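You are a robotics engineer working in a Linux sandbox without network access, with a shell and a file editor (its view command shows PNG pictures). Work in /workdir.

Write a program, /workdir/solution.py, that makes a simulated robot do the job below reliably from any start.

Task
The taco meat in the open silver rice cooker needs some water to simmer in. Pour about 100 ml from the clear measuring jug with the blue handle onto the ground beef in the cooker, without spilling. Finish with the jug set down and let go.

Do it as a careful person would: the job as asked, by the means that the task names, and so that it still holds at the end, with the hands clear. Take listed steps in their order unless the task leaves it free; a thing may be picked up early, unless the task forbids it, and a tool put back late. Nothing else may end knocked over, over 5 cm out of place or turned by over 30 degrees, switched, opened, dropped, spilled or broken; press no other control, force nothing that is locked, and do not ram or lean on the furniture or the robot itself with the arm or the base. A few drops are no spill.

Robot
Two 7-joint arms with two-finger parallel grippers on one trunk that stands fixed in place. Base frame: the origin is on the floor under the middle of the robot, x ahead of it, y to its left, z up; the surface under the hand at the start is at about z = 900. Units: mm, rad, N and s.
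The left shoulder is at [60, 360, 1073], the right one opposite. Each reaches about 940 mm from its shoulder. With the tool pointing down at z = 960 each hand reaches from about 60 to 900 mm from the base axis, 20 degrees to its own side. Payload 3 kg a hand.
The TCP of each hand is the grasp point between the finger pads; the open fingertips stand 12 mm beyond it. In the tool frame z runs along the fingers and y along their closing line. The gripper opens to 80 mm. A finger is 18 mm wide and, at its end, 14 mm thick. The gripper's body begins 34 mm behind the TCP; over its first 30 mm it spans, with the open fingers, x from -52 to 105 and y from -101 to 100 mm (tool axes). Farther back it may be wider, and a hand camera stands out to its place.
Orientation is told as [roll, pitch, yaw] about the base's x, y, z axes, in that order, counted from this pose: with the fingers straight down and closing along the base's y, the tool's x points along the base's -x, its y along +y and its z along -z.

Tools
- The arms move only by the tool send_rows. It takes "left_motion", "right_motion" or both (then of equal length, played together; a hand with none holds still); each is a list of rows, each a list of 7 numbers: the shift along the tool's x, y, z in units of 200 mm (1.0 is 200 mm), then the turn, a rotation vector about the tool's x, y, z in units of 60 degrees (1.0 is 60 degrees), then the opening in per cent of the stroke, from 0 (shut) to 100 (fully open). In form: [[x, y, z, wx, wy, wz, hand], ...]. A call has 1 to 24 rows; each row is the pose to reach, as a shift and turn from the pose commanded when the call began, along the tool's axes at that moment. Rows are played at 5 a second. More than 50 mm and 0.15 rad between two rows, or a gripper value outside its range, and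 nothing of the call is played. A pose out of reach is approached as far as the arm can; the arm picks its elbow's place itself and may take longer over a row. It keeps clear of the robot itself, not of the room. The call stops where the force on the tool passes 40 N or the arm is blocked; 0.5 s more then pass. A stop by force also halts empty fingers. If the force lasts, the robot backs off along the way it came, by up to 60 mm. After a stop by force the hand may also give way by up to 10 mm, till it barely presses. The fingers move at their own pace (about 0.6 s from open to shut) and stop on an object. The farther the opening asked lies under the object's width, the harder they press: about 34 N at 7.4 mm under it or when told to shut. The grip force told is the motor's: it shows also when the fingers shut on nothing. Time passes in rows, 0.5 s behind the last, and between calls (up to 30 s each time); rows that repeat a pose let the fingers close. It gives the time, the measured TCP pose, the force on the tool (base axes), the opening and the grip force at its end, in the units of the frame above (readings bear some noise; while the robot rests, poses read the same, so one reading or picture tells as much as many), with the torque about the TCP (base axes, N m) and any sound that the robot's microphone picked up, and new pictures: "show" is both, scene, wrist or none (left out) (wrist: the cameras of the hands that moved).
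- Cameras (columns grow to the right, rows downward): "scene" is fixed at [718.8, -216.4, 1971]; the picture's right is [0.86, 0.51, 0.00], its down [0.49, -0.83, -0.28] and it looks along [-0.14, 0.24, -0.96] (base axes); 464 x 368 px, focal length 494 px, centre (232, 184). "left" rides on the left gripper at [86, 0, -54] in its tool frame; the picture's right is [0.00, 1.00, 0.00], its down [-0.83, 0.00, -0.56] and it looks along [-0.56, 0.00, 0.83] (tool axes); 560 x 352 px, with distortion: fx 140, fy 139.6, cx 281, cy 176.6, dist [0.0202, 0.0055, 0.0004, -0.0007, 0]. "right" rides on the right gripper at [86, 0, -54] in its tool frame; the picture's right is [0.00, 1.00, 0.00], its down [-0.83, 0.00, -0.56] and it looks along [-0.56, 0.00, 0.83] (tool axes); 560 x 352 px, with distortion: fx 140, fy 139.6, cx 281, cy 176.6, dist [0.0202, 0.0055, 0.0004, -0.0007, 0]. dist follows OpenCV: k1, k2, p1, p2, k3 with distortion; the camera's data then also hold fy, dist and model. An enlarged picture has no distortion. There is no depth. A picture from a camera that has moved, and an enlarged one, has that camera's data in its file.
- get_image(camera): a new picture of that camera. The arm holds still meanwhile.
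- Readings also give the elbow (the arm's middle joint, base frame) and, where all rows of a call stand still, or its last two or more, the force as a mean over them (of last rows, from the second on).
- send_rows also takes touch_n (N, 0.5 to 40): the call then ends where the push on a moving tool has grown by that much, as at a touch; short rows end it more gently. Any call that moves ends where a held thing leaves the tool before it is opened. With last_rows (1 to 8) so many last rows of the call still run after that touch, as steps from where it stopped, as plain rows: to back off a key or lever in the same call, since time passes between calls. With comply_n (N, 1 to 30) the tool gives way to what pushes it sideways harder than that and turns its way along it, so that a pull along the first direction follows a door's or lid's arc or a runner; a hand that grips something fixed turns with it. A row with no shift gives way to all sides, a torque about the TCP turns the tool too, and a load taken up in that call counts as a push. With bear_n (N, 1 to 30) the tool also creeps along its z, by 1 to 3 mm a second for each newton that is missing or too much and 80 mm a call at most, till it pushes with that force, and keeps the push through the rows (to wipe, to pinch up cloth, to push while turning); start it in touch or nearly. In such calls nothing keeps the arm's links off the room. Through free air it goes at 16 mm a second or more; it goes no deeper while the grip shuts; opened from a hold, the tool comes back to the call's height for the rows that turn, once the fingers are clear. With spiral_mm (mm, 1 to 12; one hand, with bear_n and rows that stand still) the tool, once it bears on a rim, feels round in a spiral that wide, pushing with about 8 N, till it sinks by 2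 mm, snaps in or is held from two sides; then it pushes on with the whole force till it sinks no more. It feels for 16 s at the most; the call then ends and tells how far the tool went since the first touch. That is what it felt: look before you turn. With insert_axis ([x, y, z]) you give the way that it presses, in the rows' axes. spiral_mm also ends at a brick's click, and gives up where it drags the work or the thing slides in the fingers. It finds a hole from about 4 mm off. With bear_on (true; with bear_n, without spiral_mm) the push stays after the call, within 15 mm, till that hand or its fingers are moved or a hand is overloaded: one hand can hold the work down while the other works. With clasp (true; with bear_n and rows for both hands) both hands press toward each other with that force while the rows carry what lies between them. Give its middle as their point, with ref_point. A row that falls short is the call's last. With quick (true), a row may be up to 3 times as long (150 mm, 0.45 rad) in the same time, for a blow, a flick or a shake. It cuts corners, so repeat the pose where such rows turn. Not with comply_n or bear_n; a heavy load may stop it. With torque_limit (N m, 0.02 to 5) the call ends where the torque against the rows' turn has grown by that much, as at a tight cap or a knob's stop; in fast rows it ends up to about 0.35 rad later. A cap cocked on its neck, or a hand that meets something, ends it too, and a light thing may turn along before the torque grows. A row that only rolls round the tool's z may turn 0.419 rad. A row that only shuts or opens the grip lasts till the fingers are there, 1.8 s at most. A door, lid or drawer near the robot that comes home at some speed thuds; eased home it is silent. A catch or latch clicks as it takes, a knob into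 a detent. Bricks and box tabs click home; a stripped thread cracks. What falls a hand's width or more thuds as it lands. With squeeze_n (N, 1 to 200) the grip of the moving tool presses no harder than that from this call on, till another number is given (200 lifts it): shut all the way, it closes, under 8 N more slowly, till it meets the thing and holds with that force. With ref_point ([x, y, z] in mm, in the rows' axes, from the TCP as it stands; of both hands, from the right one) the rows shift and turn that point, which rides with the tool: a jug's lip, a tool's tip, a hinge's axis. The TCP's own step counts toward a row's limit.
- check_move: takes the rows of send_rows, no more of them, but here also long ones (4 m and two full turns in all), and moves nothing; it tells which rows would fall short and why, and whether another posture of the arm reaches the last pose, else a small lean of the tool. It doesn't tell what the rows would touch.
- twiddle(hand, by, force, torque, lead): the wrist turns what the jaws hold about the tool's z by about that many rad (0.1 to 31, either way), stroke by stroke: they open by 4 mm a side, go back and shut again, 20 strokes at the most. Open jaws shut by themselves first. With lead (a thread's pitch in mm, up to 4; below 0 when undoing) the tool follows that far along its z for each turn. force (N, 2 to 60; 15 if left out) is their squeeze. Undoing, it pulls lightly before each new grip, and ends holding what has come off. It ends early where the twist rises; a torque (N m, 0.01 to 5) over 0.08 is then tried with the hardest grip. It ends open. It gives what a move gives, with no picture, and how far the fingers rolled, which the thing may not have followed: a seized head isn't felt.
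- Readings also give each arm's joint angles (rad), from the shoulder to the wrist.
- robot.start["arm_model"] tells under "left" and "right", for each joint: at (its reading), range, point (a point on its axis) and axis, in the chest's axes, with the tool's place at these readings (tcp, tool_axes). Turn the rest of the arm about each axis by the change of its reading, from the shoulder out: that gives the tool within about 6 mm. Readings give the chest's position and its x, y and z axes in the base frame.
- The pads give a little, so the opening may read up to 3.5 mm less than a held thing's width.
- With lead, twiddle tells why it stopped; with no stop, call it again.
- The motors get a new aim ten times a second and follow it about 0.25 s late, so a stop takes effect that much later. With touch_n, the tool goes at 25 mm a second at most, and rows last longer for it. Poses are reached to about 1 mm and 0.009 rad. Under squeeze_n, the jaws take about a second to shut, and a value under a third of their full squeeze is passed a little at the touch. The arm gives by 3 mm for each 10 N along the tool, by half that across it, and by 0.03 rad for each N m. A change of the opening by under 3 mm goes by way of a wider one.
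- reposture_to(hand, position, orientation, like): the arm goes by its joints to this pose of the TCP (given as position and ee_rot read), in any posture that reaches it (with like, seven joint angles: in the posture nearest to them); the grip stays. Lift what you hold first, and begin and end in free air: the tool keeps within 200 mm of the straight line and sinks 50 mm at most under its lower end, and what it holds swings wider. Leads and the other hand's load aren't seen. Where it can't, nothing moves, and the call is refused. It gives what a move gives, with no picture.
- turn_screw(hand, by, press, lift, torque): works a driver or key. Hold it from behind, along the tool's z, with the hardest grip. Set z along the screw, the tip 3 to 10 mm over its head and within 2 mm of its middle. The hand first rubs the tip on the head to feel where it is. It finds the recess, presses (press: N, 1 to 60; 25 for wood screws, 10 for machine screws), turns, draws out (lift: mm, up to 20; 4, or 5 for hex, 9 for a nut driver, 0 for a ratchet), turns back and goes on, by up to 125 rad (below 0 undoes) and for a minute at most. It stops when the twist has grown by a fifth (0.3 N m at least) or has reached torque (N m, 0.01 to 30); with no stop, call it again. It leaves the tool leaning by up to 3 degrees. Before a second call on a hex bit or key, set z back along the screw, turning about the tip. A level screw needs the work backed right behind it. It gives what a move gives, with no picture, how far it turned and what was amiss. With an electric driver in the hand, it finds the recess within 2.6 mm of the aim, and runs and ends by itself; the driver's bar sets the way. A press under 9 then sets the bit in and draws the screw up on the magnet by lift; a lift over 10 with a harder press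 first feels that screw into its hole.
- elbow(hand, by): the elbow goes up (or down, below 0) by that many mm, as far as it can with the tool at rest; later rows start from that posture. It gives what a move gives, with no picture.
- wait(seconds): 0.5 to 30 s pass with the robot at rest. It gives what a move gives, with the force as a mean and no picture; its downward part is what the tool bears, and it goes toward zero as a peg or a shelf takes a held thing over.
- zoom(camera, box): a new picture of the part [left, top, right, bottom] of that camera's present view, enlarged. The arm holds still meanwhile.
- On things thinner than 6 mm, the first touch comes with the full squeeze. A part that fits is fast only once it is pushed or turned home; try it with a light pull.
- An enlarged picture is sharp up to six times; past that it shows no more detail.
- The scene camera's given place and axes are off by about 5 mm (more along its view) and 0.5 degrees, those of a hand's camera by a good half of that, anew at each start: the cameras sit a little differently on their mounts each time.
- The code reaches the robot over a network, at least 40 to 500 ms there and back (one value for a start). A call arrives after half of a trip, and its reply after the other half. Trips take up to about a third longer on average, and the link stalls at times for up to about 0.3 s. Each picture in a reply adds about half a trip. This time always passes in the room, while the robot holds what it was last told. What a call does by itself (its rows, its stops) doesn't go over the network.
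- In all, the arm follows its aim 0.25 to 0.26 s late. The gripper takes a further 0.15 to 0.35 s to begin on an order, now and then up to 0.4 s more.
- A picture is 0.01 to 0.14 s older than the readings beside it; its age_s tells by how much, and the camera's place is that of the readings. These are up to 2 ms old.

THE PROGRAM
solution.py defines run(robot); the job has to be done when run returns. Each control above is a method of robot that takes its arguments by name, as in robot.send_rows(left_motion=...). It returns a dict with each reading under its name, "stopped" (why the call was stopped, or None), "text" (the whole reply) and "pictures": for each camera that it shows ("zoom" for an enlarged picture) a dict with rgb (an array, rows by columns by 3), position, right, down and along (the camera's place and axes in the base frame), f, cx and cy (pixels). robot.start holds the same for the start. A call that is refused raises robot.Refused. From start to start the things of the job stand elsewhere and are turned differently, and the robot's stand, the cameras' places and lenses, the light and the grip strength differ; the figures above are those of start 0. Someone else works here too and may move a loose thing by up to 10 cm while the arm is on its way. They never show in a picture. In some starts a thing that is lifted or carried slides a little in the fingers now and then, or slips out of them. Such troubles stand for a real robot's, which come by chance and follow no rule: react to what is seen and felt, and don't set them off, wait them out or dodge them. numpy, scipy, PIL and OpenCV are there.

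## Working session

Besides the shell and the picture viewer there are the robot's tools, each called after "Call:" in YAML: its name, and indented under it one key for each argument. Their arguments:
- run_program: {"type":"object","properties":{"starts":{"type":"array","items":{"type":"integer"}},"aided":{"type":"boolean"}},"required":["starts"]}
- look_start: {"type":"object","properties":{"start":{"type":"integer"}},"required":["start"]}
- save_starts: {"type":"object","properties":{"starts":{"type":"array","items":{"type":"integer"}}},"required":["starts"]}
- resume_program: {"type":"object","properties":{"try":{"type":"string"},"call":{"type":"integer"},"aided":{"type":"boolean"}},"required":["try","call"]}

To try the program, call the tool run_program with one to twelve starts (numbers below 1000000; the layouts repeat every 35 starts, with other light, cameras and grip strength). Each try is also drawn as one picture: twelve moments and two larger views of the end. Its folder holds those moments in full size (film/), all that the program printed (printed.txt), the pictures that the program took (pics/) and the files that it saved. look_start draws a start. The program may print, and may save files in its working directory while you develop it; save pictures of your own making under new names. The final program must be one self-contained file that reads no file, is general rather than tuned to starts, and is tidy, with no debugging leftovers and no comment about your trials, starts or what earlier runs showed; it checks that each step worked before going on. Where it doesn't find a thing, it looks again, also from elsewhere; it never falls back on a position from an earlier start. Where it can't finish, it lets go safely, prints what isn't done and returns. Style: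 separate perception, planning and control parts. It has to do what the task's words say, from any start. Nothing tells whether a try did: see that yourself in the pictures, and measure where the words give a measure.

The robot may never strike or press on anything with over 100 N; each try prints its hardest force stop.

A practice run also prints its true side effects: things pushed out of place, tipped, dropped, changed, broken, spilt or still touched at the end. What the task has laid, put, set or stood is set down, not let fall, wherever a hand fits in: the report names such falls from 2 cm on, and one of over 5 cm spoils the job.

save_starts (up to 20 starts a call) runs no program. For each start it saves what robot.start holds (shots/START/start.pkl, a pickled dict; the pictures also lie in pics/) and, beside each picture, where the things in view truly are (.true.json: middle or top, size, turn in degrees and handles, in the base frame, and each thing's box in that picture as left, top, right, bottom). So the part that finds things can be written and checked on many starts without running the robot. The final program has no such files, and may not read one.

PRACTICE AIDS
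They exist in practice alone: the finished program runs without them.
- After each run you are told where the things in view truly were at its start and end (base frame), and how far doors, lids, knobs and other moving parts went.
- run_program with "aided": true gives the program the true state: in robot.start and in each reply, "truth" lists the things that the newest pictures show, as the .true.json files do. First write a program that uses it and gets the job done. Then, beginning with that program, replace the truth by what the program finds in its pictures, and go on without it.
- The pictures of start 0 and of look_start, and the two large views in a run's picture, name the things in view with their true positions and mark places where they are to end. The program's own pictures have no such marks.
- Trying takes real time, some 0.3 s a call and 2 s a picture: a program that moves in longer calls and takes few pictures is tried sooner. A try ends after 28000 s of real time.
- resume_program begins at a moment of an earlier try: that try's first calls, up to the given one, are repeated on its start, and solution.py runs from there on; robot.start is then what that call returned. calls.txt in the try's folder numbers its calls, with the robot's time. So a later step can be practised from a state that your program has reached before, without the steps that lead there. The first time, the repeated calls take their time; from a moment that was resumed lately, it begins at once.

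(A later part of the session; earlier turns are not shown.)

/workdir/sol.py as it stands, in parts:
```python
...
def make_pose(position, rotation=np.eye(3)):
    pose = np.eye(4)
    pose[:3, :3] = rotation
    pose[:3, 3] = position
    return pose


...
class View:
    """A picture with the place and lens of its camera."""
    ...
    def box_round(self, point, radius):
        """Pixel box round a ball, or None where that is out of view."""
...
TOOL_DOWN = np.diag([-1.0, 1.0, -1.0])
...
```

Call:
run_program:
  starts: [9,6,14,18,24,25,28,5,29,30,32,33]
  aided: true

```text
start 9: the program ran to its end; ended at 265 s after 137 calls; force stops 0; side effects: none; picture: runs/026_start9/film.png
truly, at the start (base frame, mm): measuring jug middle [406.0, 105.0, 973.0], turned 106.0 degrees; inner pot middle [825.0, -32.0, 998.0], turned -124.0 degrees
truly, at the end (base frame, mm): measuring jug middle [472.0, 95.0, 973.0], turned 110.0 degrees; inner pot middle [825.0, -32.0, 998.0], turned -124.0 degrees
truly, parts that move: lid release button slides from 0 (shut) to 4 (open) mm: -0 at the start, -0 to -0 on the way, -0 at the end; cook button slides from 0 (shut) to 2 (open) mm: -0 at the start, -0 to -0 on the way, -0 at the end; warm button slides from 0 (shut) to 2 (open) mm: -0 at the start, -0 to -0 on the way, -0 at the end; orange air fryer timer dial turns from 0 (shut) to 240 (open) degrees: 0 at the start, 0 to 0 on the way, 0 at the end; orange air fryer heat dial turns from 0 (shut) to 240 (open) degrees: 0 at the start, 0 to 0 on the way, 0 at the end; rice cooker lid turns from 0 (shut) to 91 (open) degrees: 91 at the start, 91 to 91 on the way, 91 at the end
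Done: about 102 ml poured by weight; the jug stands on the counter.

start 6: the program ran to its end; ended at 314 s after 150 calls; force stops 0; side effects: none; picture: runs/026_start6/film.png
truly, at the start (base frame, mm): measuring jug middle [348.0, 142.0, 973.0], turned 39.0 degrees; inner pot middle [775.0, 68.0, 998.0], turned -125.0 degrees; lid release button middle [685.0, 130.0, 1028.0], slid to -0.0 (shut 0.0, open 4.0); orange air fryer heat dial middle [874.0, 308.0, 1167.0], turned to 0.0 degrees (shut 0.0, open 240.0)
truly, at the end (base frame, mm): measuring jug middle [465.0, 88.0, 973.0], turned 110.0 degrees; inner pot middle [775.0, 68.0, 998.0], turned -125.0 degrees; black air fryer plug middle [540.0, -538.0, 1062.0], turned 180.0 degrees
truly, parts that move: lid release button slides from 0 (shut) to 4 (open) mm: -0 at the start, -0 to -0 on the way, -0 at the end; orange air fryer heat dial turns from 0 (shut) to 240 (open) degrees: 0 at the start, 0 to 0 on the way, 0 at the end; cook button slides from 0 (shut) to 2 (open) mm: -0 at the start, -0 to -0 on the way, -0 at the end; orange air fryer timer dial turns from 0 (shut) to 240 (open) degrees: 0 at the start, 0 to 0 on the way, 0 at the end; rice cooker lid turns from 0 (shut) to 91 (open) degrees: 91 at the start, 91 to 91 on the way, 91 at the end; warm button slides from 0 (shut) to 2 (open) mm: -0 at the start, -0 to -0 on the way, -0 at the end
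Done: about 107 ml poured by weight; the jug stands on the counter.

start 14: the program ran to its end; ended at 278 s after 136 calls; force stops 0; side effects: none; picture: runs/026_start14/film.png
truly, at the start (base frame, mm): measuring jug middle [488.0, 36.0, 973.0], turned 10.0 degrees; inner pot middle [775.0, 18.0, 998.0], turned -124.0 degrees; orange air fryer heat dial middle [874.0, 258.0, 1167.0], turned to 0.0 degrees (shut 0.0, open 240.0); lid release button middle [685.0, 80.0, 1028.0], slid to -0.0 (shut 0.0, open 4.0); orange air fryer timer dial middle [903.0, 134.0, 1167.0], turned to 0.0 degrees (shut 0.0, open 240.0); potato wedge bag middle [708.0, 271.0, 920.0]
truly, at the end (base frame, mm): measuring jug middle [464.0, 41.0, 973.0], turned 115.0 degrees; inner pot middle [775.0, 18.0, 998.0], turned -124.0 degrees
truly, parts that move: orange air fryer heat dial turns from 0 (shut) to 240 (open) degrees: 0 at the start, 0 to 0 on the way, 0 at the end; lid release button slides from 0 (shut) to 4 (open) mm: -0 at the start, -0 to -0 on the way, -0 at the end; orange air fryer timer dial turns from 0 (shut) to 240 (open) degrees: 0 at the start, 0 to 0 on the way, 0 at the end; rice cooker lid turns from 0 (shut) to 91 (open) degrees: 91 at the start, 91 to 91 on the way, 91 at the end; cook button slides from 0 (shut) to 2 (open) mm: -0 at the start, -0 to -0 on the way, -0 at the end; warm button slides from 0 (shut) to 2 (open) mm: -0 at the start, -0 to -0 on the way, -0 at the end
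Done: about 102 ml poured by weight; the jug stands on the counter.

start 18: the program ran to its end; ended at 306 s after 158 calls; force stops 0; side effects: none; picture: runs/026_start18/film.png
truly, at the start (base frame, mm): measuring jug middle [470.0, 154.0, 973.0], turned 122.0 degrees; inner pot middle [775.0, 68.0, 998.0], turned -124.0 degrees; lid release button middle [685.0, 130.0, 1028.0], slid to -0.0 (shut 0.0, open 4.0)
truly, at the end (base frame, mm): measuring jug middle [457.0, 130.0, 973.0], turned 124.0 degrees; inner pot middle [775.0, 68.0, 998.0], turned -124.0 degrees; black air fryer plug middle [540.0, -538.0, 1062.0], turned -180.0 degrees
truly, parts that move: lid release button slides from 0 (shut) to 4 (open) mm: -0 at the start, -0 to -0 on the way, -0 at the end; orange air fryer heat dial turns from 0 (shut) to 240 (open) degrees: 0 at the start, 0 to 0 on the way, 0 at the end; cook button slides from 0 (shut) to 2 (open) mm: -0 at the start, -0 to -0 on the way, -0 at the end; warm button slides from 0 (shut) to 2 (open) mm: -0 at the start, -0 to -0 on the way, -0 at the end; orange air fryer timer dial turns from 0 (shut) to 240 (open) degrees: 0 at the start, 0 to 0 on the way, 0 at the end; rice cooker lid turns from 0 (shut) to 91 (open) degrees: 91 at the start, 91 to 91 on the way, 91 at the end
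Done: about 100 ml poured by weight; the jug stands on the counter.

start 24: the program ran to its end; ended at 330 s after 167 calls; force stops 0; side effects: water jug tipped; water jug is still touched; picture: runs/026_start24/film.png
truly, at the start (base frame, mm): measuring jug middle [452.0, -179.0, 973.0], turned -39.0 degrees; inner pot middle [825.0, -32.0, 998.0], turned -125.0 degrees; lid release button middle [735.0, 30.0, 1028.0], slid to -0.0 (shut 0.0, open 4.0); black air fryer plug middle [590.0, -638.0, 1062.0], turned 180.0 degrees
truly, at the end (base frame, mm): measuring jug middle [440.0, 304.0, 1349.0], turned 160.0 degrees; inner pot middle [825.0, -32.0, 998.0], turned -125.0 degrees
truly, parts that move: lid release button slides from 0 (shut) to 4 (open) mm: -0 at the start, -0 to -0 on the way, -0 at the end; cook button slides from 0 (shut) to 2 (open) mm: -0 at the start, -0 to -0 on the way, -0 at the end; warm button slides from 0 (shut) to 2 (open) mm: -0 at the start, -0 to -0 on the way, -0 at the end; rice cooker lid turns from 0 (shut) to 91 (open) degrees: 91 at the start, 91 to 91 on the way, 91 at the end; orange air fryer timer dial turns from 0 (shut) to 240 (open) degrees: 0 at the start, 0 to 0 on the way, 0 at the end; orange air fryer heat dial turns from 0 (shut) to 240 (open) degrees: 0 at the start, 0 to 0 on the way, 0 at the end
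Not done: the jug was not found standing. About 110 ml poured.

start 25: the program ran to its end; ended at 306 s after 152 calls; force stops 0; side effects: none; picture: runs/026_start25/film.png
truly, at the start (base frame, mm): measuring jug middle [471.0, -189.0, 973.0], turned 134.0 degrees; inner pot middle [825.0, 68.0, 998.0], turned -125.0 degrees; lid release button middle [735.0, 130.0, 1028.0], slid to -0.0 (shut 0.0, open 4.0); black air fryer plug middle [590.0, -538.0, 1062.0], turned 180.0 degrees; orange air fryer heat dial middle [924.0, 308.0, 1167.0], turned to 0.0 degrees (shut 0.0, open 240.0); orange air fryer timer dial middle [953.0, 183.0, 1167.0], turned to 0.0 degrees (shut 0.0, open 240.0)
truly, at the end (base frame, mm): measuring jug middle [468.0, -11.0, 973.0], turned 126.0 degrees; inner pot middle [825.0, 68.0, 998.0], turned -125.0 degrees; black air fryer plug middle [590.0, -538.0, 1062.0], turned 180.0 degrees
truly, parts that move: lid release button slides from 0 (shut) to 4 (open) mm: -0 at the start, -0 to -0 on the way, -0 at the end; orange air fryer heat dial turns from 0 (shut) to 240 (open) degrees: 0 at the start, 0 to 0 on the way, 0 at the end; orange air fryer timer dial turns from 0 (shut) to 240 (open) degrees: 0 at the start, 0 to 0 on the way, 0 at the end; cook button slides from 0 (shut) to 2 (open) mm: -0 at the start, -0 to -0 on the way, -0 at the end; warm button slides from 0 (shut) to 2 (open) mm: -0 at the start, -0 to -0 on the way, -0 at the end; rice cooker lid turns from 0 (shut) to 91 (open) degrees: 91 at the start, 91 to 91 on the way, 91 at the end
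Done: about 98 ml poured by weight; the jug stands on the counter.

start 28: the program ran to its end; ended at 317 s after 150 calls; force stops 0; side effects: none; picture: runs/026_start28/film.png
truly, at the start (base frame, mm): measuring jug middle [467.0, -128.0, 973.0], turned -112.0 degrees; inner pot middle [825.0, 18.0, 998.0], turned -124.0 degrees; black air fryer plug middle [590.0, -588.0, 1062.0], turned -180.0 degrees
truly, at the end (base frame, mm): measuring jug middle [478.0, -1.0, 973.0], turned 167.0 degrees; inner pot middle [825.0, 18.0, 998.0], turned -124.0 degrees
truly, parts that move: lid release button slides from 0 (shut) to 4 (open) mm: -0 at the start, -0 to -0 on the way, -0 at the end; cook button slides from 0 (shut) to 2 (open) mm: -0 at the start, -0 to -0 on the way, -0 at the end; warm button slides from 0 (shut) to 2 (open) mm: -0 at the start, -0 to -0 on the way, -0 at the end; orange air fryer timer dial turns from 0 (shut) to 240 (open) degrees: 0 at the start, 0 to 0 on the way, 0 at the end; orange air fryer heat dial turns from 0 (shut) to 240 (open) degrees: 0 at the start, 0 to 0 on the way, 0 at the end; rice cooker lid turns from 0 (shut) to 91 (open) degrees: 91 at the start, 91 to 91 on the way, 91 at the end
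Done: about 106 ml poured by weight; the jug stands on the counter.

start 5: the program ran to its end; ended at 305 s after 148 calls; force stops 0; side effects: none; picture: runs/026_start5/film.png
truly, at the start (base frame, mm): measuring jug middle [484.0, -99.0, 973.0], turned 43.0 degrees; inner pot middle [825.0, 18.0, 998.0], turned -124.0 degrees; lid release button middle [735.0, 80.0, 1028.0], slid to -0.0 (shut 0.0, open 4.0)
truly, at the end (base frame, mm): measuring jug middle [468.0, -16.0, 973.0], turned 113.0 degrees; inner pot middle [825.0, 18.0, 998.0], turned -124.0 degrees
truly, parts that move: lid release button slides from 0 (shut) to 4 (open) mm: -0 at the start, -0 to -0 on the way, -0 at the end; rice cooker lid turns from 0 (shut) to 91 (open) degrees: 91 at the start, 91 to 91 on the way, 91 at the end; cook button slides from 0 (shut) to 2 (open) mm: -0 at the start, -0 to -0 on the way, -0 at the end; warm button slides from 0 (shut) to 2 (open) mm: -0 at the start, -0 to -0 on the way, -0 at the end; orange air fryer timer dial turns from 0 (shut) to 240 (open) degrees: 0 at the start, 0 to 0 on the way, 0 at the end; orange air fryer heat dial turns from 0 (shut) to 240 (open) degrees: 0 at the start, 0 to 0 on the way, 0 at the end
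Done: about 105 ml poured by weight; the jug stands on the counter.

start 29: the program ran to its end; ended at 311 s after 155 calls; force stops 0; side effects: none; picture: runs/026_start29/film.png
truly, at the start (base frame, mm): measuring jug middle [447.0, -3.0, 973.0], turned -72.0 degrees; inner pot middle [825.0, -32.0, 998.0], turned -124.0 degrees; lid release button middle [735.0, 30.0, 1028.0], slid to -0.0 (shut 0.0, open 4.0)
truly, at the end (base frame, mm): measuring jug middle [483.0, 39.0, 973.0], turned 171.0 degrees; inner pot middle [825.0, -32.0, 998.0], turned -124.0 degrees
truly, parts that move: lid release button slides from 0 (shut) to 4 (open) mm: -0 at the start, -0 to -0 on the way, -0 at the end; cook button slides from 0 (shut) to 2 (open) mm: -0 at the start, -0 to -0 on the way, -0 at the end; warm button slides from 0 (shut) to 2 (open) mm: -0 at the start, -0 to -0 on the way, -0 at the end; orange air fryer timer dial turns from 0 (shut) to 240 (open) degrees: 0 at the start, 0 to 0 on the way, 0 at the end; orange air fryer heat dial turns from 0 (shut) to 240 (open) degrees: 0 at the start, 0 to 0 on the way, 0 at the end; rice cooker lid turns from 0 (shut) to 91 (open) degrees: 91 at the start, 91 to 91 on the way, 91 at the end
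Done: about 97 ml poured by weight; the jug stands on the counter.

start 30: the program ran to its end; ended at 299 s after 155 calls; force stops 0; side effects: none; picture: runs/026_start30/film.png
truly, at the start (base frame, mm): measuring jug middle [530.0, 156.0, 973.0], turned -94.0 degrees; inner pot middle [875.0, 68.0, 998.0], turned -124.0 degrees
truly, at the end (base frame, mm): measuring jug middle [488.0, 106.0, 973.0], turned -169.0 degrees; inner pot middle [875.0, 68.0, 998.0], turned -124.0 degrees
truly, parts that move: lid release button slides from 0 (shut) to 4 (open) mm: -0 at the start, -0 to -0 on the way, -0 at the end; cook button slides from 0 (shut) to 2 (open) mm: -0 at the start, -0 to -0 on the way, -0 at the end; warm button slides from 0 (shut) to 2 (open) mm: -0 at the start, -0 to -0 on the way, -0 at the end; orange air fryer heat dial turns from 0 (shut) to 240 (open) degrees: 0 at the start, 0 to 0 on the way, 0 at the end; rice cooker lid turns from 0 (shut) to 91 (open) degrees: 91 at the start, 91 to 91 on the way, 91 at the end; orange air fryer timer dial turns from 0 (shut) to 240 (open) degrees: 0 at the start, 0 to 0 on the way, 0 at the end
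Done: about 108 ml poured by weight; the jug stands on the counter.

start 32: the program ran to its end; ended at 294 s after 150 calls; force stops 0; side effects: none; picture: runs/026_start32/film.png
truly, at the start (base frame, mm): measuring jug middle [478.0, -110.0, 973.0], turned -164.0 degrees; inner pot middle [825.0, 18.0, 998.0], turned -125.0 degrees; rice cooker lid middle [935.0, -58.0, 1166.0], turned to 91.0 degrees (shut 0.0, open 91.0); cooking spoon middle [705.0, -315.0, 915.0], turned 68.0 degrees; black air fryer plug middle [590.0, -588.0, 1062.0], turned 180.0 degrees; black air fryer heat dial middle [961.0, -368.0, 1149.0], turned to 0.0 degrees (shut 0.0, open 240.0); lid release button middle [735.0, 80.0, 1028.0], slid to -0.0 (shut 0.0, open 4.0)
truly, at the end (base frame, mm): measuring jug middle [521.0, -18.0, 973.0], turned 149.0 degrees; inner pot middle [825.0, 18.0, 998.0], turned -125.0 degrees
truly, parts that move: rice cooker lid turns from 0 (shut) to 91 (open) degrees: 91 at the start, 91 to 91 on the way, 91 at the end; black air fryer heat dial turns from 0 (shut) to 240 (open) degrees: 0 at the start, 0 to 0 on the way, 0 at the end; lid release button slides from 0 (shut) to 4 (open) mm: -0 at the start, -0 to -0 on the way, -0 at the end; cook button slides from 0 (shut) to 2 (open) mm: -0 at the start, -0 to -0 on the way, -0 at the end; warm button slides from 0 (shut) to 2 (open) mm: -0 at the start, -0 to -0 on the way, -0 at the end; orange air fryer timer dial turns from 0 (shut) to 240 (open) degrees: 0 at the start, 0 to 0 on the way, 0 at the end; orange air fryer heat dial turns from 0 (shut) to 240 (open) degrees: 0 at the start, 0 to 0 on the way, 0 at the end
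Done: about 102 ml poured by weight; the jug stands on the counter.

start 33: the program ran to its end; ended at 355 s after 163 calls; force stops 0; side effects: none; picture: runs/026_start33/film.png
truly, at the start (base frame, mm): measuring jug middle [396.0, 1.0, 973.0], turned -59.0 degrees; inner pot middle [825.0, 18.0, 998.0], turned -124.0 degrees; lid release button middle [735.0, 80.0, 1028.0], slid to -0.0 (shut 0.0, open 4.0); orange air fryer heat dial middle [924.0, 258.0, 1167.0], turned to 0.0 degrees (shut 0.0, open 240.0)
truly, at the end (base frame, mm): measuring jug middle [482.0, 95.0, 973.0], turned -174.0 degrees; inner pot middle [825.0, 18.0, 998.0], turned -124.0 degrees
truly, parts that move: lid release button slides from 0 (shut) to 4 (open) mm: -0 at the start, -0 to -0 on the way, -0 at the end; orange air fryer heat dial turns from 0 (shut) to 240 (open) degrees: 0 at the start, 0 to 0 on the way, 0 at the end; cook button slides from 0 (shut) to 2 (open) mm: -0 at the start, -0 to -0 on the way, -0 at the end; warm button slides from 0 (shut) to 2 (open) mm: -0 at the start, -0 to -0 on the way, -0 at the end; orange air fryer timer dial turns from 0 (shut) to 240 (open) degrees: 0 at the start, 0 to 0 on the way, 0 at the end; rice cooker lid turns from 0 (shut) to 91 (open) degrees: 91 at the start, 91 to 91 on the way, 91 at the end
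Done: about 97 ml poured by weight; the jug stands on the counter.
```

```bash
cd /workdir && python3 rep.py 026 && cut -c1-260 runs/026_start24/trace.txt | tail -32 && tail -30 runs/026_start24/calls.txt | cut -c1-200
```

```text
5 turn-r76 gap12.1/20N G(76 2 132|0 -6 1)rim0.56 POUR gap12.2/19N G(74 3 132|-0 -1 0) W4.49 G(75 3 133|-1 -1 5) G(75 3 132|-6 -0 11)rim0.65 t60.6 G(74 3 132|-6 -0 11)rim0.62 t63.0 G(74 2 131|-7 -0 11)rim0.62 t64.3 G(74 2 131|-7 -0 11)rim0.60 t65.1 => 104.66 G(74 3 132|-6 -1 15)
6 turn-l81 gap11.9/22N G(75 1 133|-0 -5 1) POUR gap12.0/22N G(73 4 133|-0 -1 0) G(75 4 132|-5 -1 6) W4.49 G(74 3 132|-9 -1 11) t61.9 t63.4 G(73 2 132|-9 0 11)rim0.67 t64.3 G(73 2 132|-9 0 12)rim0.65 t64.8 => 107.37
9 turn-l13 gap12.3/21N G(75 4 134|0 -6 1) POUR gap12.3/22N G(73 5 132|-1 -1 1) G(73 5 131|-2 -1 4) W4.55 G(72 5 131|-9 -1 8) G(72 5 131|-9 0 9)rim0.62 t61.0 G(72 5 131|-9 0 9)rim0.59 t62.7 G(72 5 131|-9 0 9)rim0.59 t63.7 => 102.16
14 turn-l111 gap12.2/28N G(77 2 133|-0 -5 1) POUR gap14.2/28N W4.51 G(72 1 131|-6 -1 7) G(71 0 131|-7 -0 7)rim0.63 t61.3 G(70 0 131|-7 0 7)rim0.62 t63.0 G(70 0 131|-7 0 7)rim0.59 t63.9 => 102.05 G(72 2 130|-7 -1 12)
18 turn-l13 gap11.9/34N G(73 -3 131|-0 -6 1) POUR gap12.0/34N G(74 3 136|-1 -1 0) W4.50 G(74 4 136|-3 -1 6) t62.0 t64.0 t64.6 t65.0 => 100.12 G(74 5 135|-10 -0 9)
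24 turn-r158 gap12.2/31N G(75 0 130|0 -7 1) POUR gap13.0/31N G(74 2 134|-1 -2 0) G(84 4 131|-7 -20 12) W4.52 t62.1 G(81 3 132|-9 -16 14) t60.6 t62.8 t63.8 t64.4 => 110.43
25 turn-r0 gap11.9/32N G(77 0 130|0 -8 1) POUR gap13.1/32N G(75 4 135|-3 -3 1) G(73 4 133|-6 -0 5) W4.53 G(72 2 133|-8 0 8)rim0.69 t60.6 G(73 2 133|-8 -0 8)rim0.64 t63.0 G(73 2 133|-8 -0 8)rim0.62 t64.1 G(72 2 133|-8 -0 8)rim0.62 t64.5 => 97.63 G(72 3 133|-8 -1 7)
28 turn-r-83 gap12.3/22N G(73 0 128|-1 -5 1) POUR gap12.2/22N G(75 3 133|6 -2 9) W4.48 t62.1 t64.3 t65.5 t66.4 => 106.24
29 turn-l-108 gap12.1/41N G(75 1 134|1 -5 -1) POUR gap12.1/41N G(73 3 135|0 -1 0) G(68 1 136|-1 2 0) W4.52 G(73 3 135|-2 -1 2) G(73 3 134|-5 0 6)rim0.59 t60.7 G(73 3 134|-5 -0 7)rim0.59 t62.9 G(73 3 134|-5 -0 7)rim0.59 t63.8 G(73 3 134|-5 -0 7)rim0.59 t64.5 => 96.50 G(76 4 134|-10 -0 10)
30 turn-l-71 gap12.4/34N G(68 3 142|-0 -1 -0) POUR gap13.0/34N G(76 5 134|-2 -3 0) W4.45 G(74 3 134|-4 -1 1)rim0.68 t62.2 G(74 3 135|-4 -1 2)rim0.64 t64.4 G(74 3 135|-4 -1 2)rim0.64 t65.4 => 108.28
32 turn-r-46 gap11.9/28N G(74 -1 133|-1 -6 1)rim0.59 POUR gap12.2/28N G(74 3 132|0 -1 0) W4.52 G(73 2 132|0 -1 0)rim0.62 t61.5 G(73 3 132|0 -1 1)rim0.62 t63.9 G(74 3 132|-0 -1 1)rim0.59 t65.4 G(74 3 132|-0 -1 1)rim0.59 t65.9 => 102.05
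33 turn-l-106 gap12.2/23N G(74 1 136|-0 -6 -1) POUR gap12.1/23N G(74 5 134|-0 -1 0) W4.51 G(73 4 134|-6 -0 7)rim0.62 t59.9 G(73 4 133|-6 -0 7)rim0.58 t62.3 G(73 4 133|-6 -0 7)rim0.58 t63.9 G(73 3 133|-6 -0 7)rim0.59 t64.7 G(73 3 133|-6 -0 7)rim0.59 t65.1 => 96.73 G(76 5 133|-8 -1 10)
#59 t115.7 full 4.52 
#61 t115.7 pot [ 823.63  -32.59 1059.  ] 
#64 t115.7 see_grip h[ 745.3  136.6 1240.1] ypr[114.6 -30.3   0.6] rim 0.97 hd 0.73 G [ 83.82   4.48 131.72] inhand ypr [ -7.26 -20.16  12.14] gap 15.40  TRUE h[744.0, 133.0, 1240.0] yaw 115.0 tilt 31 z [1083.0, 1294.0]
#68 t120.9 see_grip h[ 760.9   97.2 1248.4] ypr[127.5 -61.  -14.1] rim 0.94 hd 0.73 G [ 84.54   4.35 131.39] inhand ypr [ -6.88 -20.22  12.03] gap 15.40  TRUE h[760.0, 95.0, 1248.0] yaw 127.0 tilt 62 z [1061.0, 1288.0]
#68 t120.9 tilt 62.18 62.17 60.00 302.75 
#70 t128.6 weigh [34.66 45.87] 
#75 t146.6 weigh [38.74 45.87 44.85 41.79 46.89] 
#79 t147.6 see_grip h[ 758.2   95.2 1248.9] ypr[121.6 -60.4  -7.4] rim 0.87 hd 0.86 G [ 81.32   3.26 131.61] inhand ypr [ -9.12 -16.29  14.42] gap 15.10  TRUE h[758.0, 93.0, 1247.0] yaw 121.0 tilt 61 z [1063.0, 1285.0]
#79 t147.6 tilt 64.13 60.64 81.81 286.69 
#81 t155.3 weigh [82.57 45.87] 
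#86 t173.3 weigh [59.12 55.05 60.14 43.83 50.97] 
#90 t174.3 see_grip h[ 761.1   97.5 1248.8] ypr[122.5 -62.3  -8.5] rim 0.85 hd 0.86 G [ 81.45   3.44 132.28] inhand ypr [ -9.4  -16.13  14.78] gap 15.10  TRUE h[761.0, 95.0, 1247.0] yaw 123.0 tilt 63 z [1063.0, 1284.0]
#90 t174.3 tilt 62.99 62.88 86.91 313.69 
#92 t182.0 weigh [59.12 71.36] 
#97 t200.0 weigh [67.28 82.57 78.49 83.59 61.16] 
#101 t200.8 see_grip h[ 762.    94.5 1250.1] ypr[123.1 -63.2  -9.2] rim 0.81 hd 0.86 G [ 81.32   3.39 132.27] inhand ypr [ -9.33 -16.12  14.64] gap 15.10  TRUE h[762.0, 92.0, 1248.0] yaw 123.0 tilt 64 z [1064.0, 1284.0]
#101 t200.8 tilt 63.87 63.86 97.31 307.15 
#103 t208.5 weigh [ 82.57 102.96] 
#108 t226.5 weigh [86.65 88.69 92.76 96.84 94.8 ] 
#112 t227.3 see_grip h[ 763.2   94.  1249.3] ypr[124.3 -63.9 -10.4] rim 0.80 hd 0.86 G [ 81.38   3.01 131.86] inhand ypr [ -9.08 -16.32  14.54] gap 15.10  TRUE h[763.0, 92.0, 1247.0] yaw 124.0 tilt 65 z [1063.0, 1283.0]
#112 t227.3 tilt 64.35 64.48 103.00 303.80 
#114 t235.0 weigh [81.55 93.78] 
#119 t253.0 weigh [ 98.88  97.86 103.98 108.05 100.92] 
#129 t288.2 weigh [107.03 125.38 118.25 124.36 109.07 108.05 102.96  99.9   98.88] 
#129 t288.2 poured 110.43 
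#134 t294.9 see_grip h[ 457.7   83.8 1252. ] ypr[118.4 -32.5   2.2] rim 0.99 hd 0.62 G [ 84.59   4.18 130.83] inhand ypr [ -6.36 -19.55  14.96] gap 15.10  TRUE h[456.0, 81.0, 1252.0] yaw 119.0 tilt 33 z [1091.0, 1306.0]
#138 t298.0 see_grip h[ 459.5   81.9 1110.7] ypr[118.1 -30.2   2.7] rim 0.97 hd 0.62 G [ 84.45   3.72 130.61] inhand ypr [ -6.   -19.69  14.41] gap 15.10  TRUE h[458.0, 80.0, 1110.0] yaw 118.0 tilt 30 z [952.0, 1166.0]
#143 t305.0 see_grip h[ 456.7   74.8 1041.6] ypr[113.5 -20.   14.3] rim 1.00 hd 0.60 G [ 84.41   4.13 131.07] inhand ypr [ -6.17 -19.87  14.54] gap 15.10  TRUE h[455.0, 72.0, 1042.0] yaw 113.0 tilt 24 z [894.0, 1111.0]
#143 t305.0 landing 24.38 12.26 
   STOP 144 stopped in row 15 (left hand): the force on the tool changed by as much as was asked; the commanded pose now lies on the row's line, as far along as the tool got
#144 t309.1 touched left p[ 439.7   70.  1056.5] q[-0.38 -0.54  1.38  2.62 -1.55  0.96  1.15] gap 15.2/31N 
#145 t310.7 feel -2.44 left p[ 440.    70.2 1056.4] q[-0.38 -0.54  1.37  2.61 -1.55  0.96  1.15] gap 15.2/31N 
138 298.4 s zoom
139 302.9 s send_rows
140 305.0 s wait
141 305.1 s get_image
142 305.2 s zoom
143 305.4 s zoom
144 309.1 s send_rows
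145 310.7 s wait
146 312.7 s send_rows
147 314.3 s send_rows
148 315.9 s send_rows
149 318.5 s reposture_to
150 318.6 s get_image
151 318.8 s get_image
152 318.9 s get_image
153 320.9 s reposture_to
154 322.1 s reposture_to
155 322.2 s get_image
156 322.3 s get_image
157 322.5 s get_image
158 324.8 s reposture_to
159 326.2 s reposture_to
160 326.3 s get_image
161 326.5 s get_image
162 326.6 s get_image
163 328.6 s reposture_to
164 329.8 s reposture_to
165 329.9 s get_image
166 330.0 s get_image
167 330.2 s get_image
```

View /workdir/runs/026_start24/film.png

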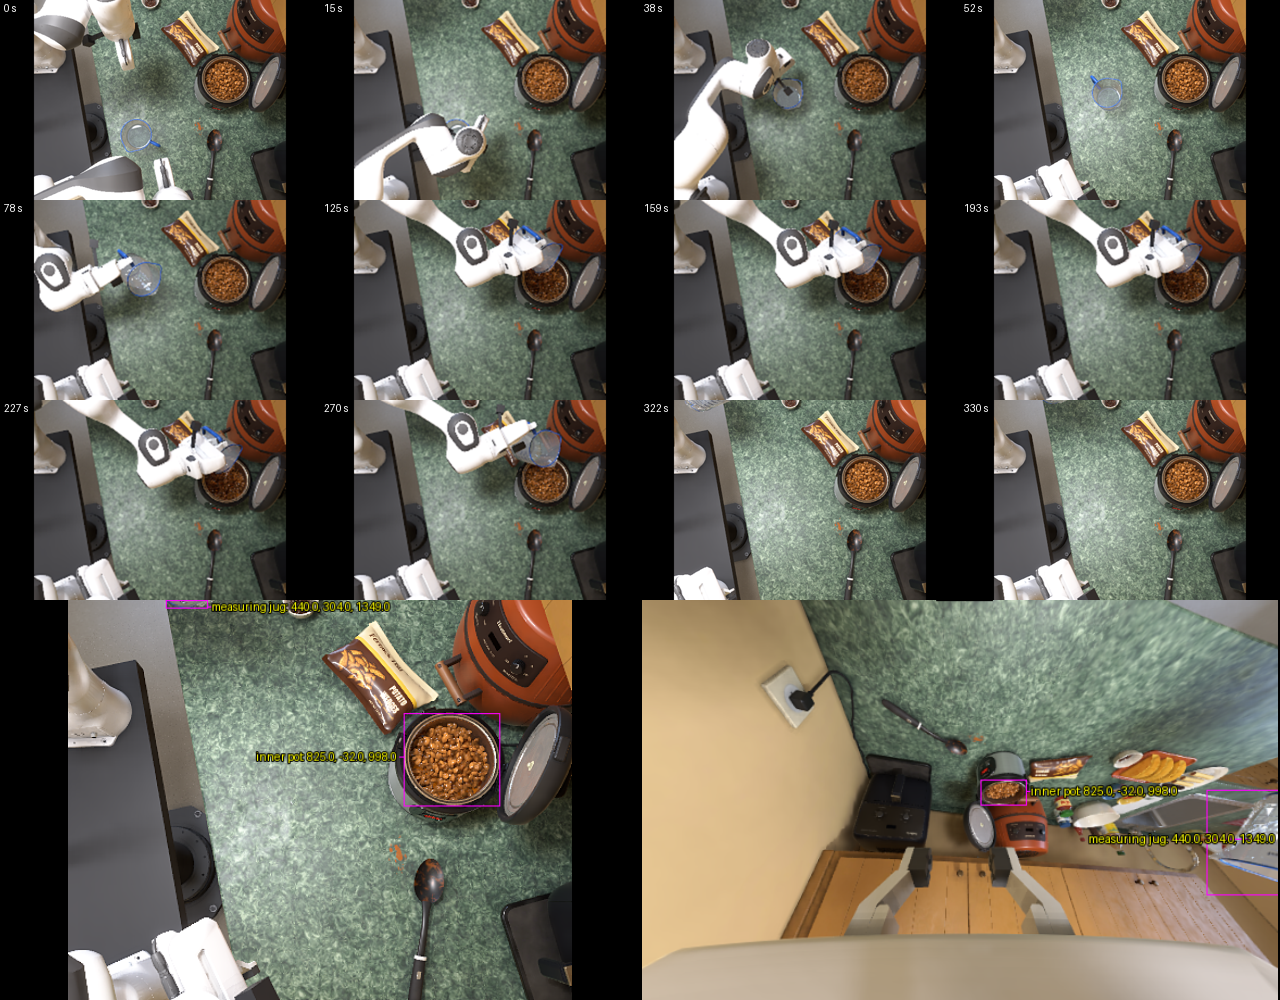

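```bash
cd /workdir && cat mont.py | head -30; cat > x_let.py <<'EOF'

def run(robot):
    import json
    class R:
        pass
    rep = robot.start
    def pose(rep):
        return make_pose(rep["left_position"], Rotation.from_euler("xyz", rep["left_ee_rot"]).as_matrix() @ TOOL_DOWN)
    def show(tag):
        r = robot.wait(seconds=1.0)
        pics = {c: robot.get_image(camera=c) for c in ("left", "right", "scene")}
        tr = [t for p in pics.values() for t in p.get("truth", []) if t["name"] == "measuring jug"]
        print(tag, r["left_position"], r["left_mean force"], r["left_finger_gap"], {k: tr[0][k] for k in ("handles", "yaw", "tilt", "foot_top_z")} if tr else None)
        out = [cv2.resize(np.asarray(pics["left"]["pictures"]["left"]["rgb"])[..., :3], (560, 352))]
        for c in ("right", "scene"):
            v = View(c, pics[c]["pictures"][c])
            z = robot.zoom(camera=c, box=v.box_round(np.array(r["left_position"]) + [10, -20, -30], 130))["pictures"]["zoom"]["rgb"]
            out.append(cv2.resize(np.asarray(z)[..., :3], (352, 352)))
        return np.hstack(out)
    rows = [show("landed")]
    robot.send_rows(left_motion=[[0, 0, 0, 0, 0, 0, 48]] * 3)
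    rows.append(show("open"))
    robot.send_rows(left_motion=[[0, 0, -k * 10 / 200, 0, 0, 0, 48] for k in (1, 2, 3)])
    rows.append(show("30"))
    robot.send_rows(left_motion=[[0, 0, -k * 10 / 200, 0, 0, 0, 48] for k in (1, 2, 3)])
    rows.append(show("60"))
    cv2.imwrite("let.png", np.vstack(rows)[..., ::-1])
EOF
cat sol.py x_let.py > solution.py
```

```text
import sys, numpy as np
from PIL import Image, ImageDraw
def mont(files, out, cols=4, scale=1.0, labels=None):
    ims=[Image.open(f).convert('RGB') if isinstance(f,str) else Image.fromarray(f) for f in files]
    ims=[im.resize((int(im.width*scale),int(im.height*scale)),Image.LANCZOS) for im in ims]
    w=max(i.width for i in ims);h=max(i.height for i in ims)
    rows=(len(ims)+cols-1)//cols
    M=Image.new('RGB',(w*cols,h*rows))
    d=ImageDraw.Draw(M)
    for k,im in enumerate(ims):
        M.paste(im,((k%cols)*w,(k//cols)*h))
        d.text(((k%cols)*w+3,(k//cols)*h+3),str(labels[k] if labels else k),fill=(255,255,0))
    M.save(out)
if __name__=='__main__':
    mont(sys.argv[4:],sys.argv[1],int(sys.argv[2]),float(sys.argv[3]),[f.split('/')[-1] for f in sys.argv[4:]])
```

Call:
resume_program:
  try: "026_start24"
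  call: 145
  aided: true

```text
start 24: the program ran to its end; ended at 325 s after 27 calls; force stops 0; side effects: water jug is still touched; picture: runs/027_start24/film.png
truly, at the start (base frame, mm): measuring jug middle [452.0, -179.0, 973.0], turned -39.0 degrees; inner pot middle [825.0, -32.0, 998.0], turned -125.0 degrees; lid release button middle [735.0, 30.0, 1028.0], slid to -0.0 (shut 0.0, open 4.0); black air fryer plug middle [590.0, -638.0, 1062.0], turned 180.0 degrees
truly, at the end (base frame, mm): measuring jug middle [411.0, 20.0, 979.0], turned 136.0 degrees; inner pot middle [825.0, -32.0, 998.0], turned -125.0 degrees; lid release button middle [735.0, 30.0, 1028.0], slid to -0.0 (shut 0.0, open 4.0); potato wedge bag middle [758.0, 221.0, 920.0]
truly, parts that move: lid release button slides from 0 (shut) to 4 (open) mm: -0 at the start, -0 to -0 on the way, -0 at the end; rice cooker lid turns from 0 (shut) to 91 (open) degrees: 91 at the start, 91 to 91 on the way, 91 at the end; orange air fryer timer dial turns from 0 (shut) to 240 (open) degrees: 0 at the start, 0 to 0 on the way, 0 at the end; orange air fryer heat dial turns from 0 (shut) to 240 (open) degrees: 0 at the start, 0 to 0 on the way, 0 at the end
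landed [440.1, 70.3, 1056.5] [-0.77, 0.51, 3.15] 15.1 {'handles': [[426.0, 88.0, 1018.0]], 'yaw': 116.0, 'tilt': 15, 'foot_top_z': [891.0, 1083.0]}
open [440.0, 70.3, 1056.1] [0.14, -0.35, -2.13] 38.6 {'handles': [[424.0, 94.0, 1003.0]], 'yaw': 115.0, 'tilt': 6, 'foot_top_z': [897.0, 1062.0]}
30 [412.4, 64.4, 1056.3] [0.33, -0.04, -2.03] 38.6 {'handles': [[391.0, 85.0, 1004.0]], 'yaw': 127.0, 'tilt': 7, 'foot_top_z': [897.0, 1063.0]}
60 [383.3, 56.5, 1055.3] [-0.43, 0.62, -0.37] 38.3 {'handles': [[358.0, 70.0, 1002.0]], 'yaw': 136.0, 'tilt': 6, 'foot_top_z': [898.0, 1061.0]}
```

View /workdir/runs/027_start24/let.png

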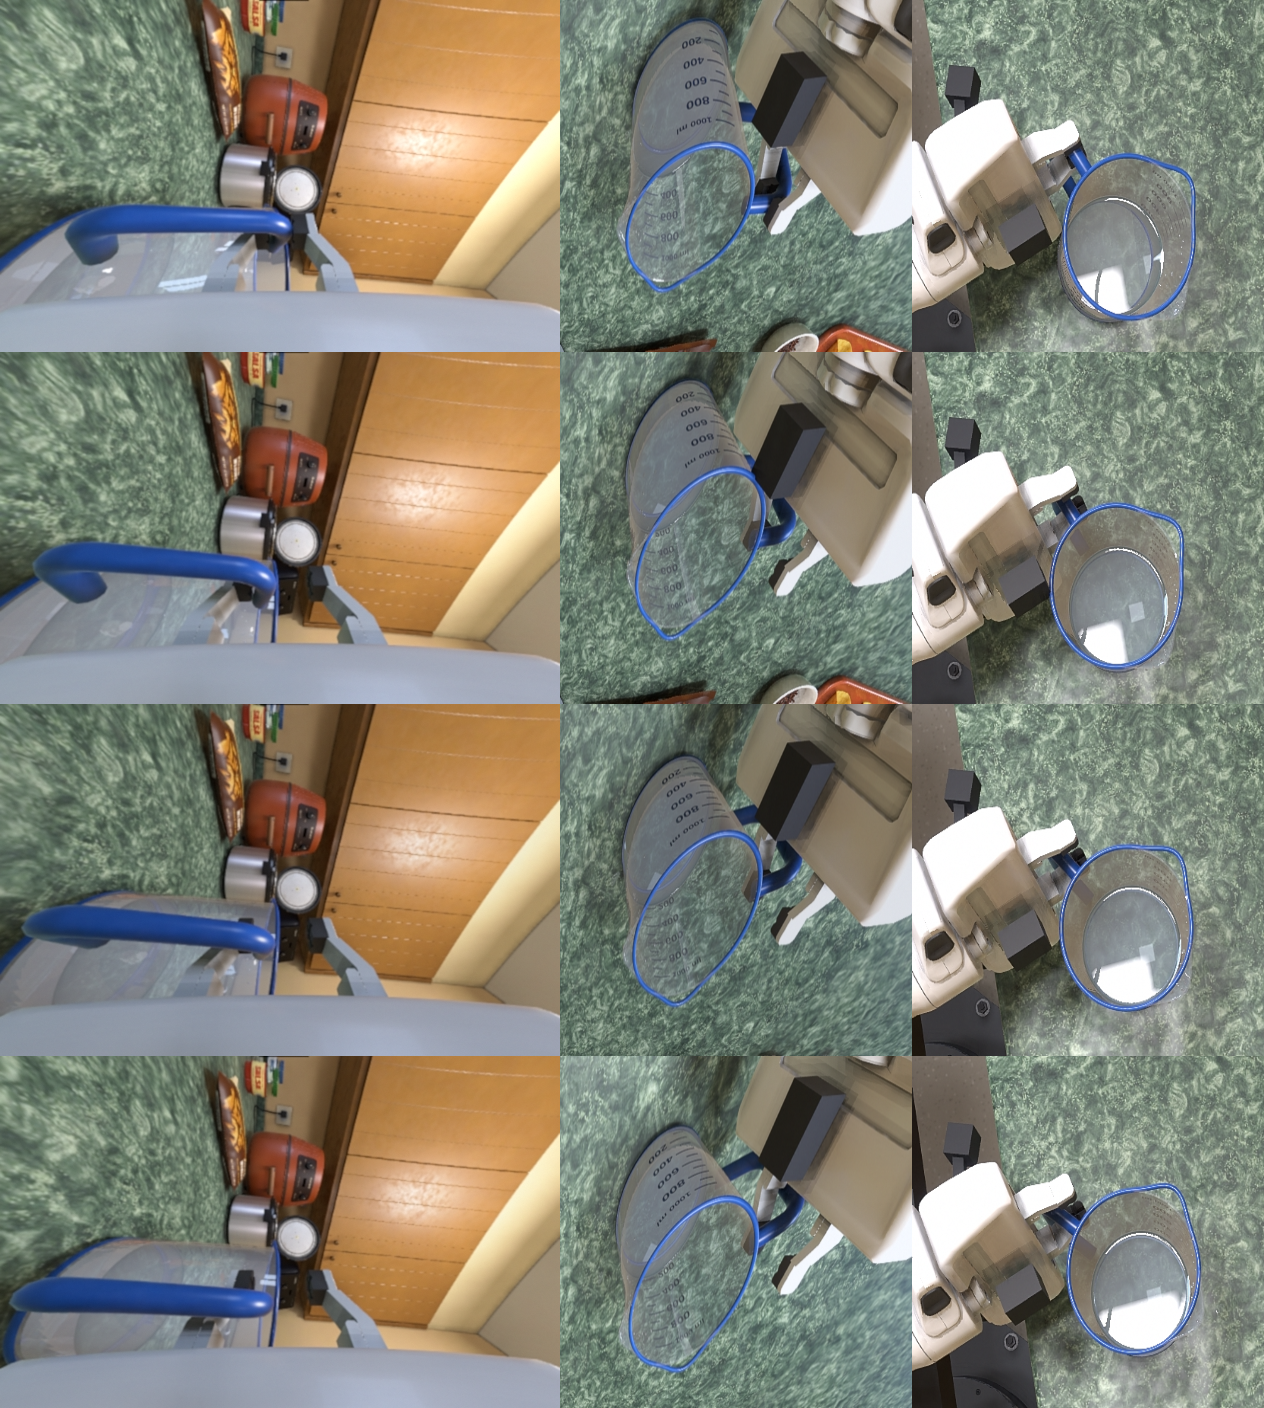

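```bash
cd /workdir && for d in runs/026_*; do echo $d $(grep -E "landing|touched|feel" $d/trace.txt | awk '{ if ($3=="landing") printf " | L %s/%s",$4,$5; else if ($3=="touched") printf " T"; else {match($0,/p\[[^]]*\]/); s=substr($0,RSTART,RLENGTH); n=split(s,a," "); printf " %s@%s",$4,a[n]} }' | sed 's/\]//g'); done; grep -E "see_grip" runs/026_start5/trace.txt | tail -1 | cut -c1-250
```

```text
runs/026_start14 | L 5.06/5.06 0.65@1039.1 -0.75@1038.5 | L 11.79/11.79 3.50@1036.4 2.35@ 0.13@1034.1 0.38@1033.4 -2.10@1032.6
runs/026_start18 | L 5.97/5.97 1.08@1037.6 0.71@1037.3 -1.22@1036.9 | L 8.97/8.97 3.38@1041.4 3.74@1040.8 3.63@ 3.53@1037.4 3.38@1036.3 3.60@1035.7 3.66@1034.6 3.69@1033.3 2.80@1032.6 -2.60@1032.4
runs/026_start24 | L 7.83/7.83 2.42@1037.7 0.98@1037.4 -0.74@1036.4 | L 24.38/12.26 T -2.44@1056.4
runs/026_start25 | L 7.92/7.92 2.31@1036.2 -1.13@1035.4 | L 6.70/6.70 3.66@1038.1 3.58@1036.7 3.37@1035.7 3.46@1034.2 3.80@1033.1 0.83@1032.6 -2.72@1032.6
runs/026_start28 | L 4.96/4.96 1.97@1032.8 -2.45@1032.6 | L 12.55/12.42 3.46@1038.6 3.20@1036.7 3.43@1036.1 3.57@1034.7 3.24@1033.7 1.24@1032.8 -2.77@1032.5
runs/026_start29 | L 4.57/4.57 1.27@1040.8 -1.45@1040.3 | L 9.60/9.60 3.48@1039.8 3.49@1039.1 3.77@1037.1 3.76@ 3.72@1035.3 3.73@1033.5 3.57@1032.5 1.37@1032.3 -2.54@1032.2
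runs/026_start30 | L 1.03/1.03 4.62@1049.5 4.44@1048.1 4.49@1047.1 4.75@1045.8 4.59@1045.2 4.44@1043.7 1.52@1042.9 -2.67@1042.9 | L 2.75/2.75 3.46@1039.5 3.47@1037.9 3.54@1037.2 3.44@1035.5 3.43@1034.8 3.30@1033.4 3.11@1032.8 -2.85@1032.7
runs/026_start32 | L 5.53/5.53 0.46@1038.3 -1.00@1037.8 | L 2.51/2.51 3.63@1037.5 3.28@1036.8 3.54@1035.9 3.64@1034.2 3.50@1033.3 1.17@ -3.05@1032.9
runs/026_start33 | L 5.66/5.66 0.58@ -0.95@1041.4 | L 7.16/7.16 3.61@1038.6 3.60@1037.2 3.50@1035.6 3.57@1034.3 3.36@ 0.67@1032.3 -2.69@1032.1
runs/026_start5 | L 5.62/5.62 1.62@1039.6 0.31@ -0.77@1037.7 | L 14.97/12.17 3.29@1037.1 3.41@1035.8 3.41@1034.2 3.60@1033.6 -0.58@1032.5
runs/026_start6 | L 4.76/4.76 2.29@1040.2 -0.79@1039.4 | L 11.73/11.73 3.40@1036.9 3.65@1036.1 3.62@1034.5 3.31@1033.3 3.41@1032.8 2.55@1032.4 -2.51@1032.3
runs/026_start9 | L 5.14/5.14 1.60@1040.9 -1.25@1040.1 | L 9.37/9.37 3.78@1036.2 3.53@1034.7 3.69@1033.6 3.07@1033.1 1.44@1032.6 -5.67@1032.4
#131 t280.5 see_grip h[ 463.1   61.4 1006.6] ypr[113.6  -1.7  14.9] rim 1.00 hd 0.87 G [ 74.63   2.85 131.19] inhand ypr [-6.41 -1.54 15.  ] gap 12.20  TRUE h[460.0, 60.0, 1006.0] yaw 114.0 tilt 15 z [902.0, 1077.0]
```

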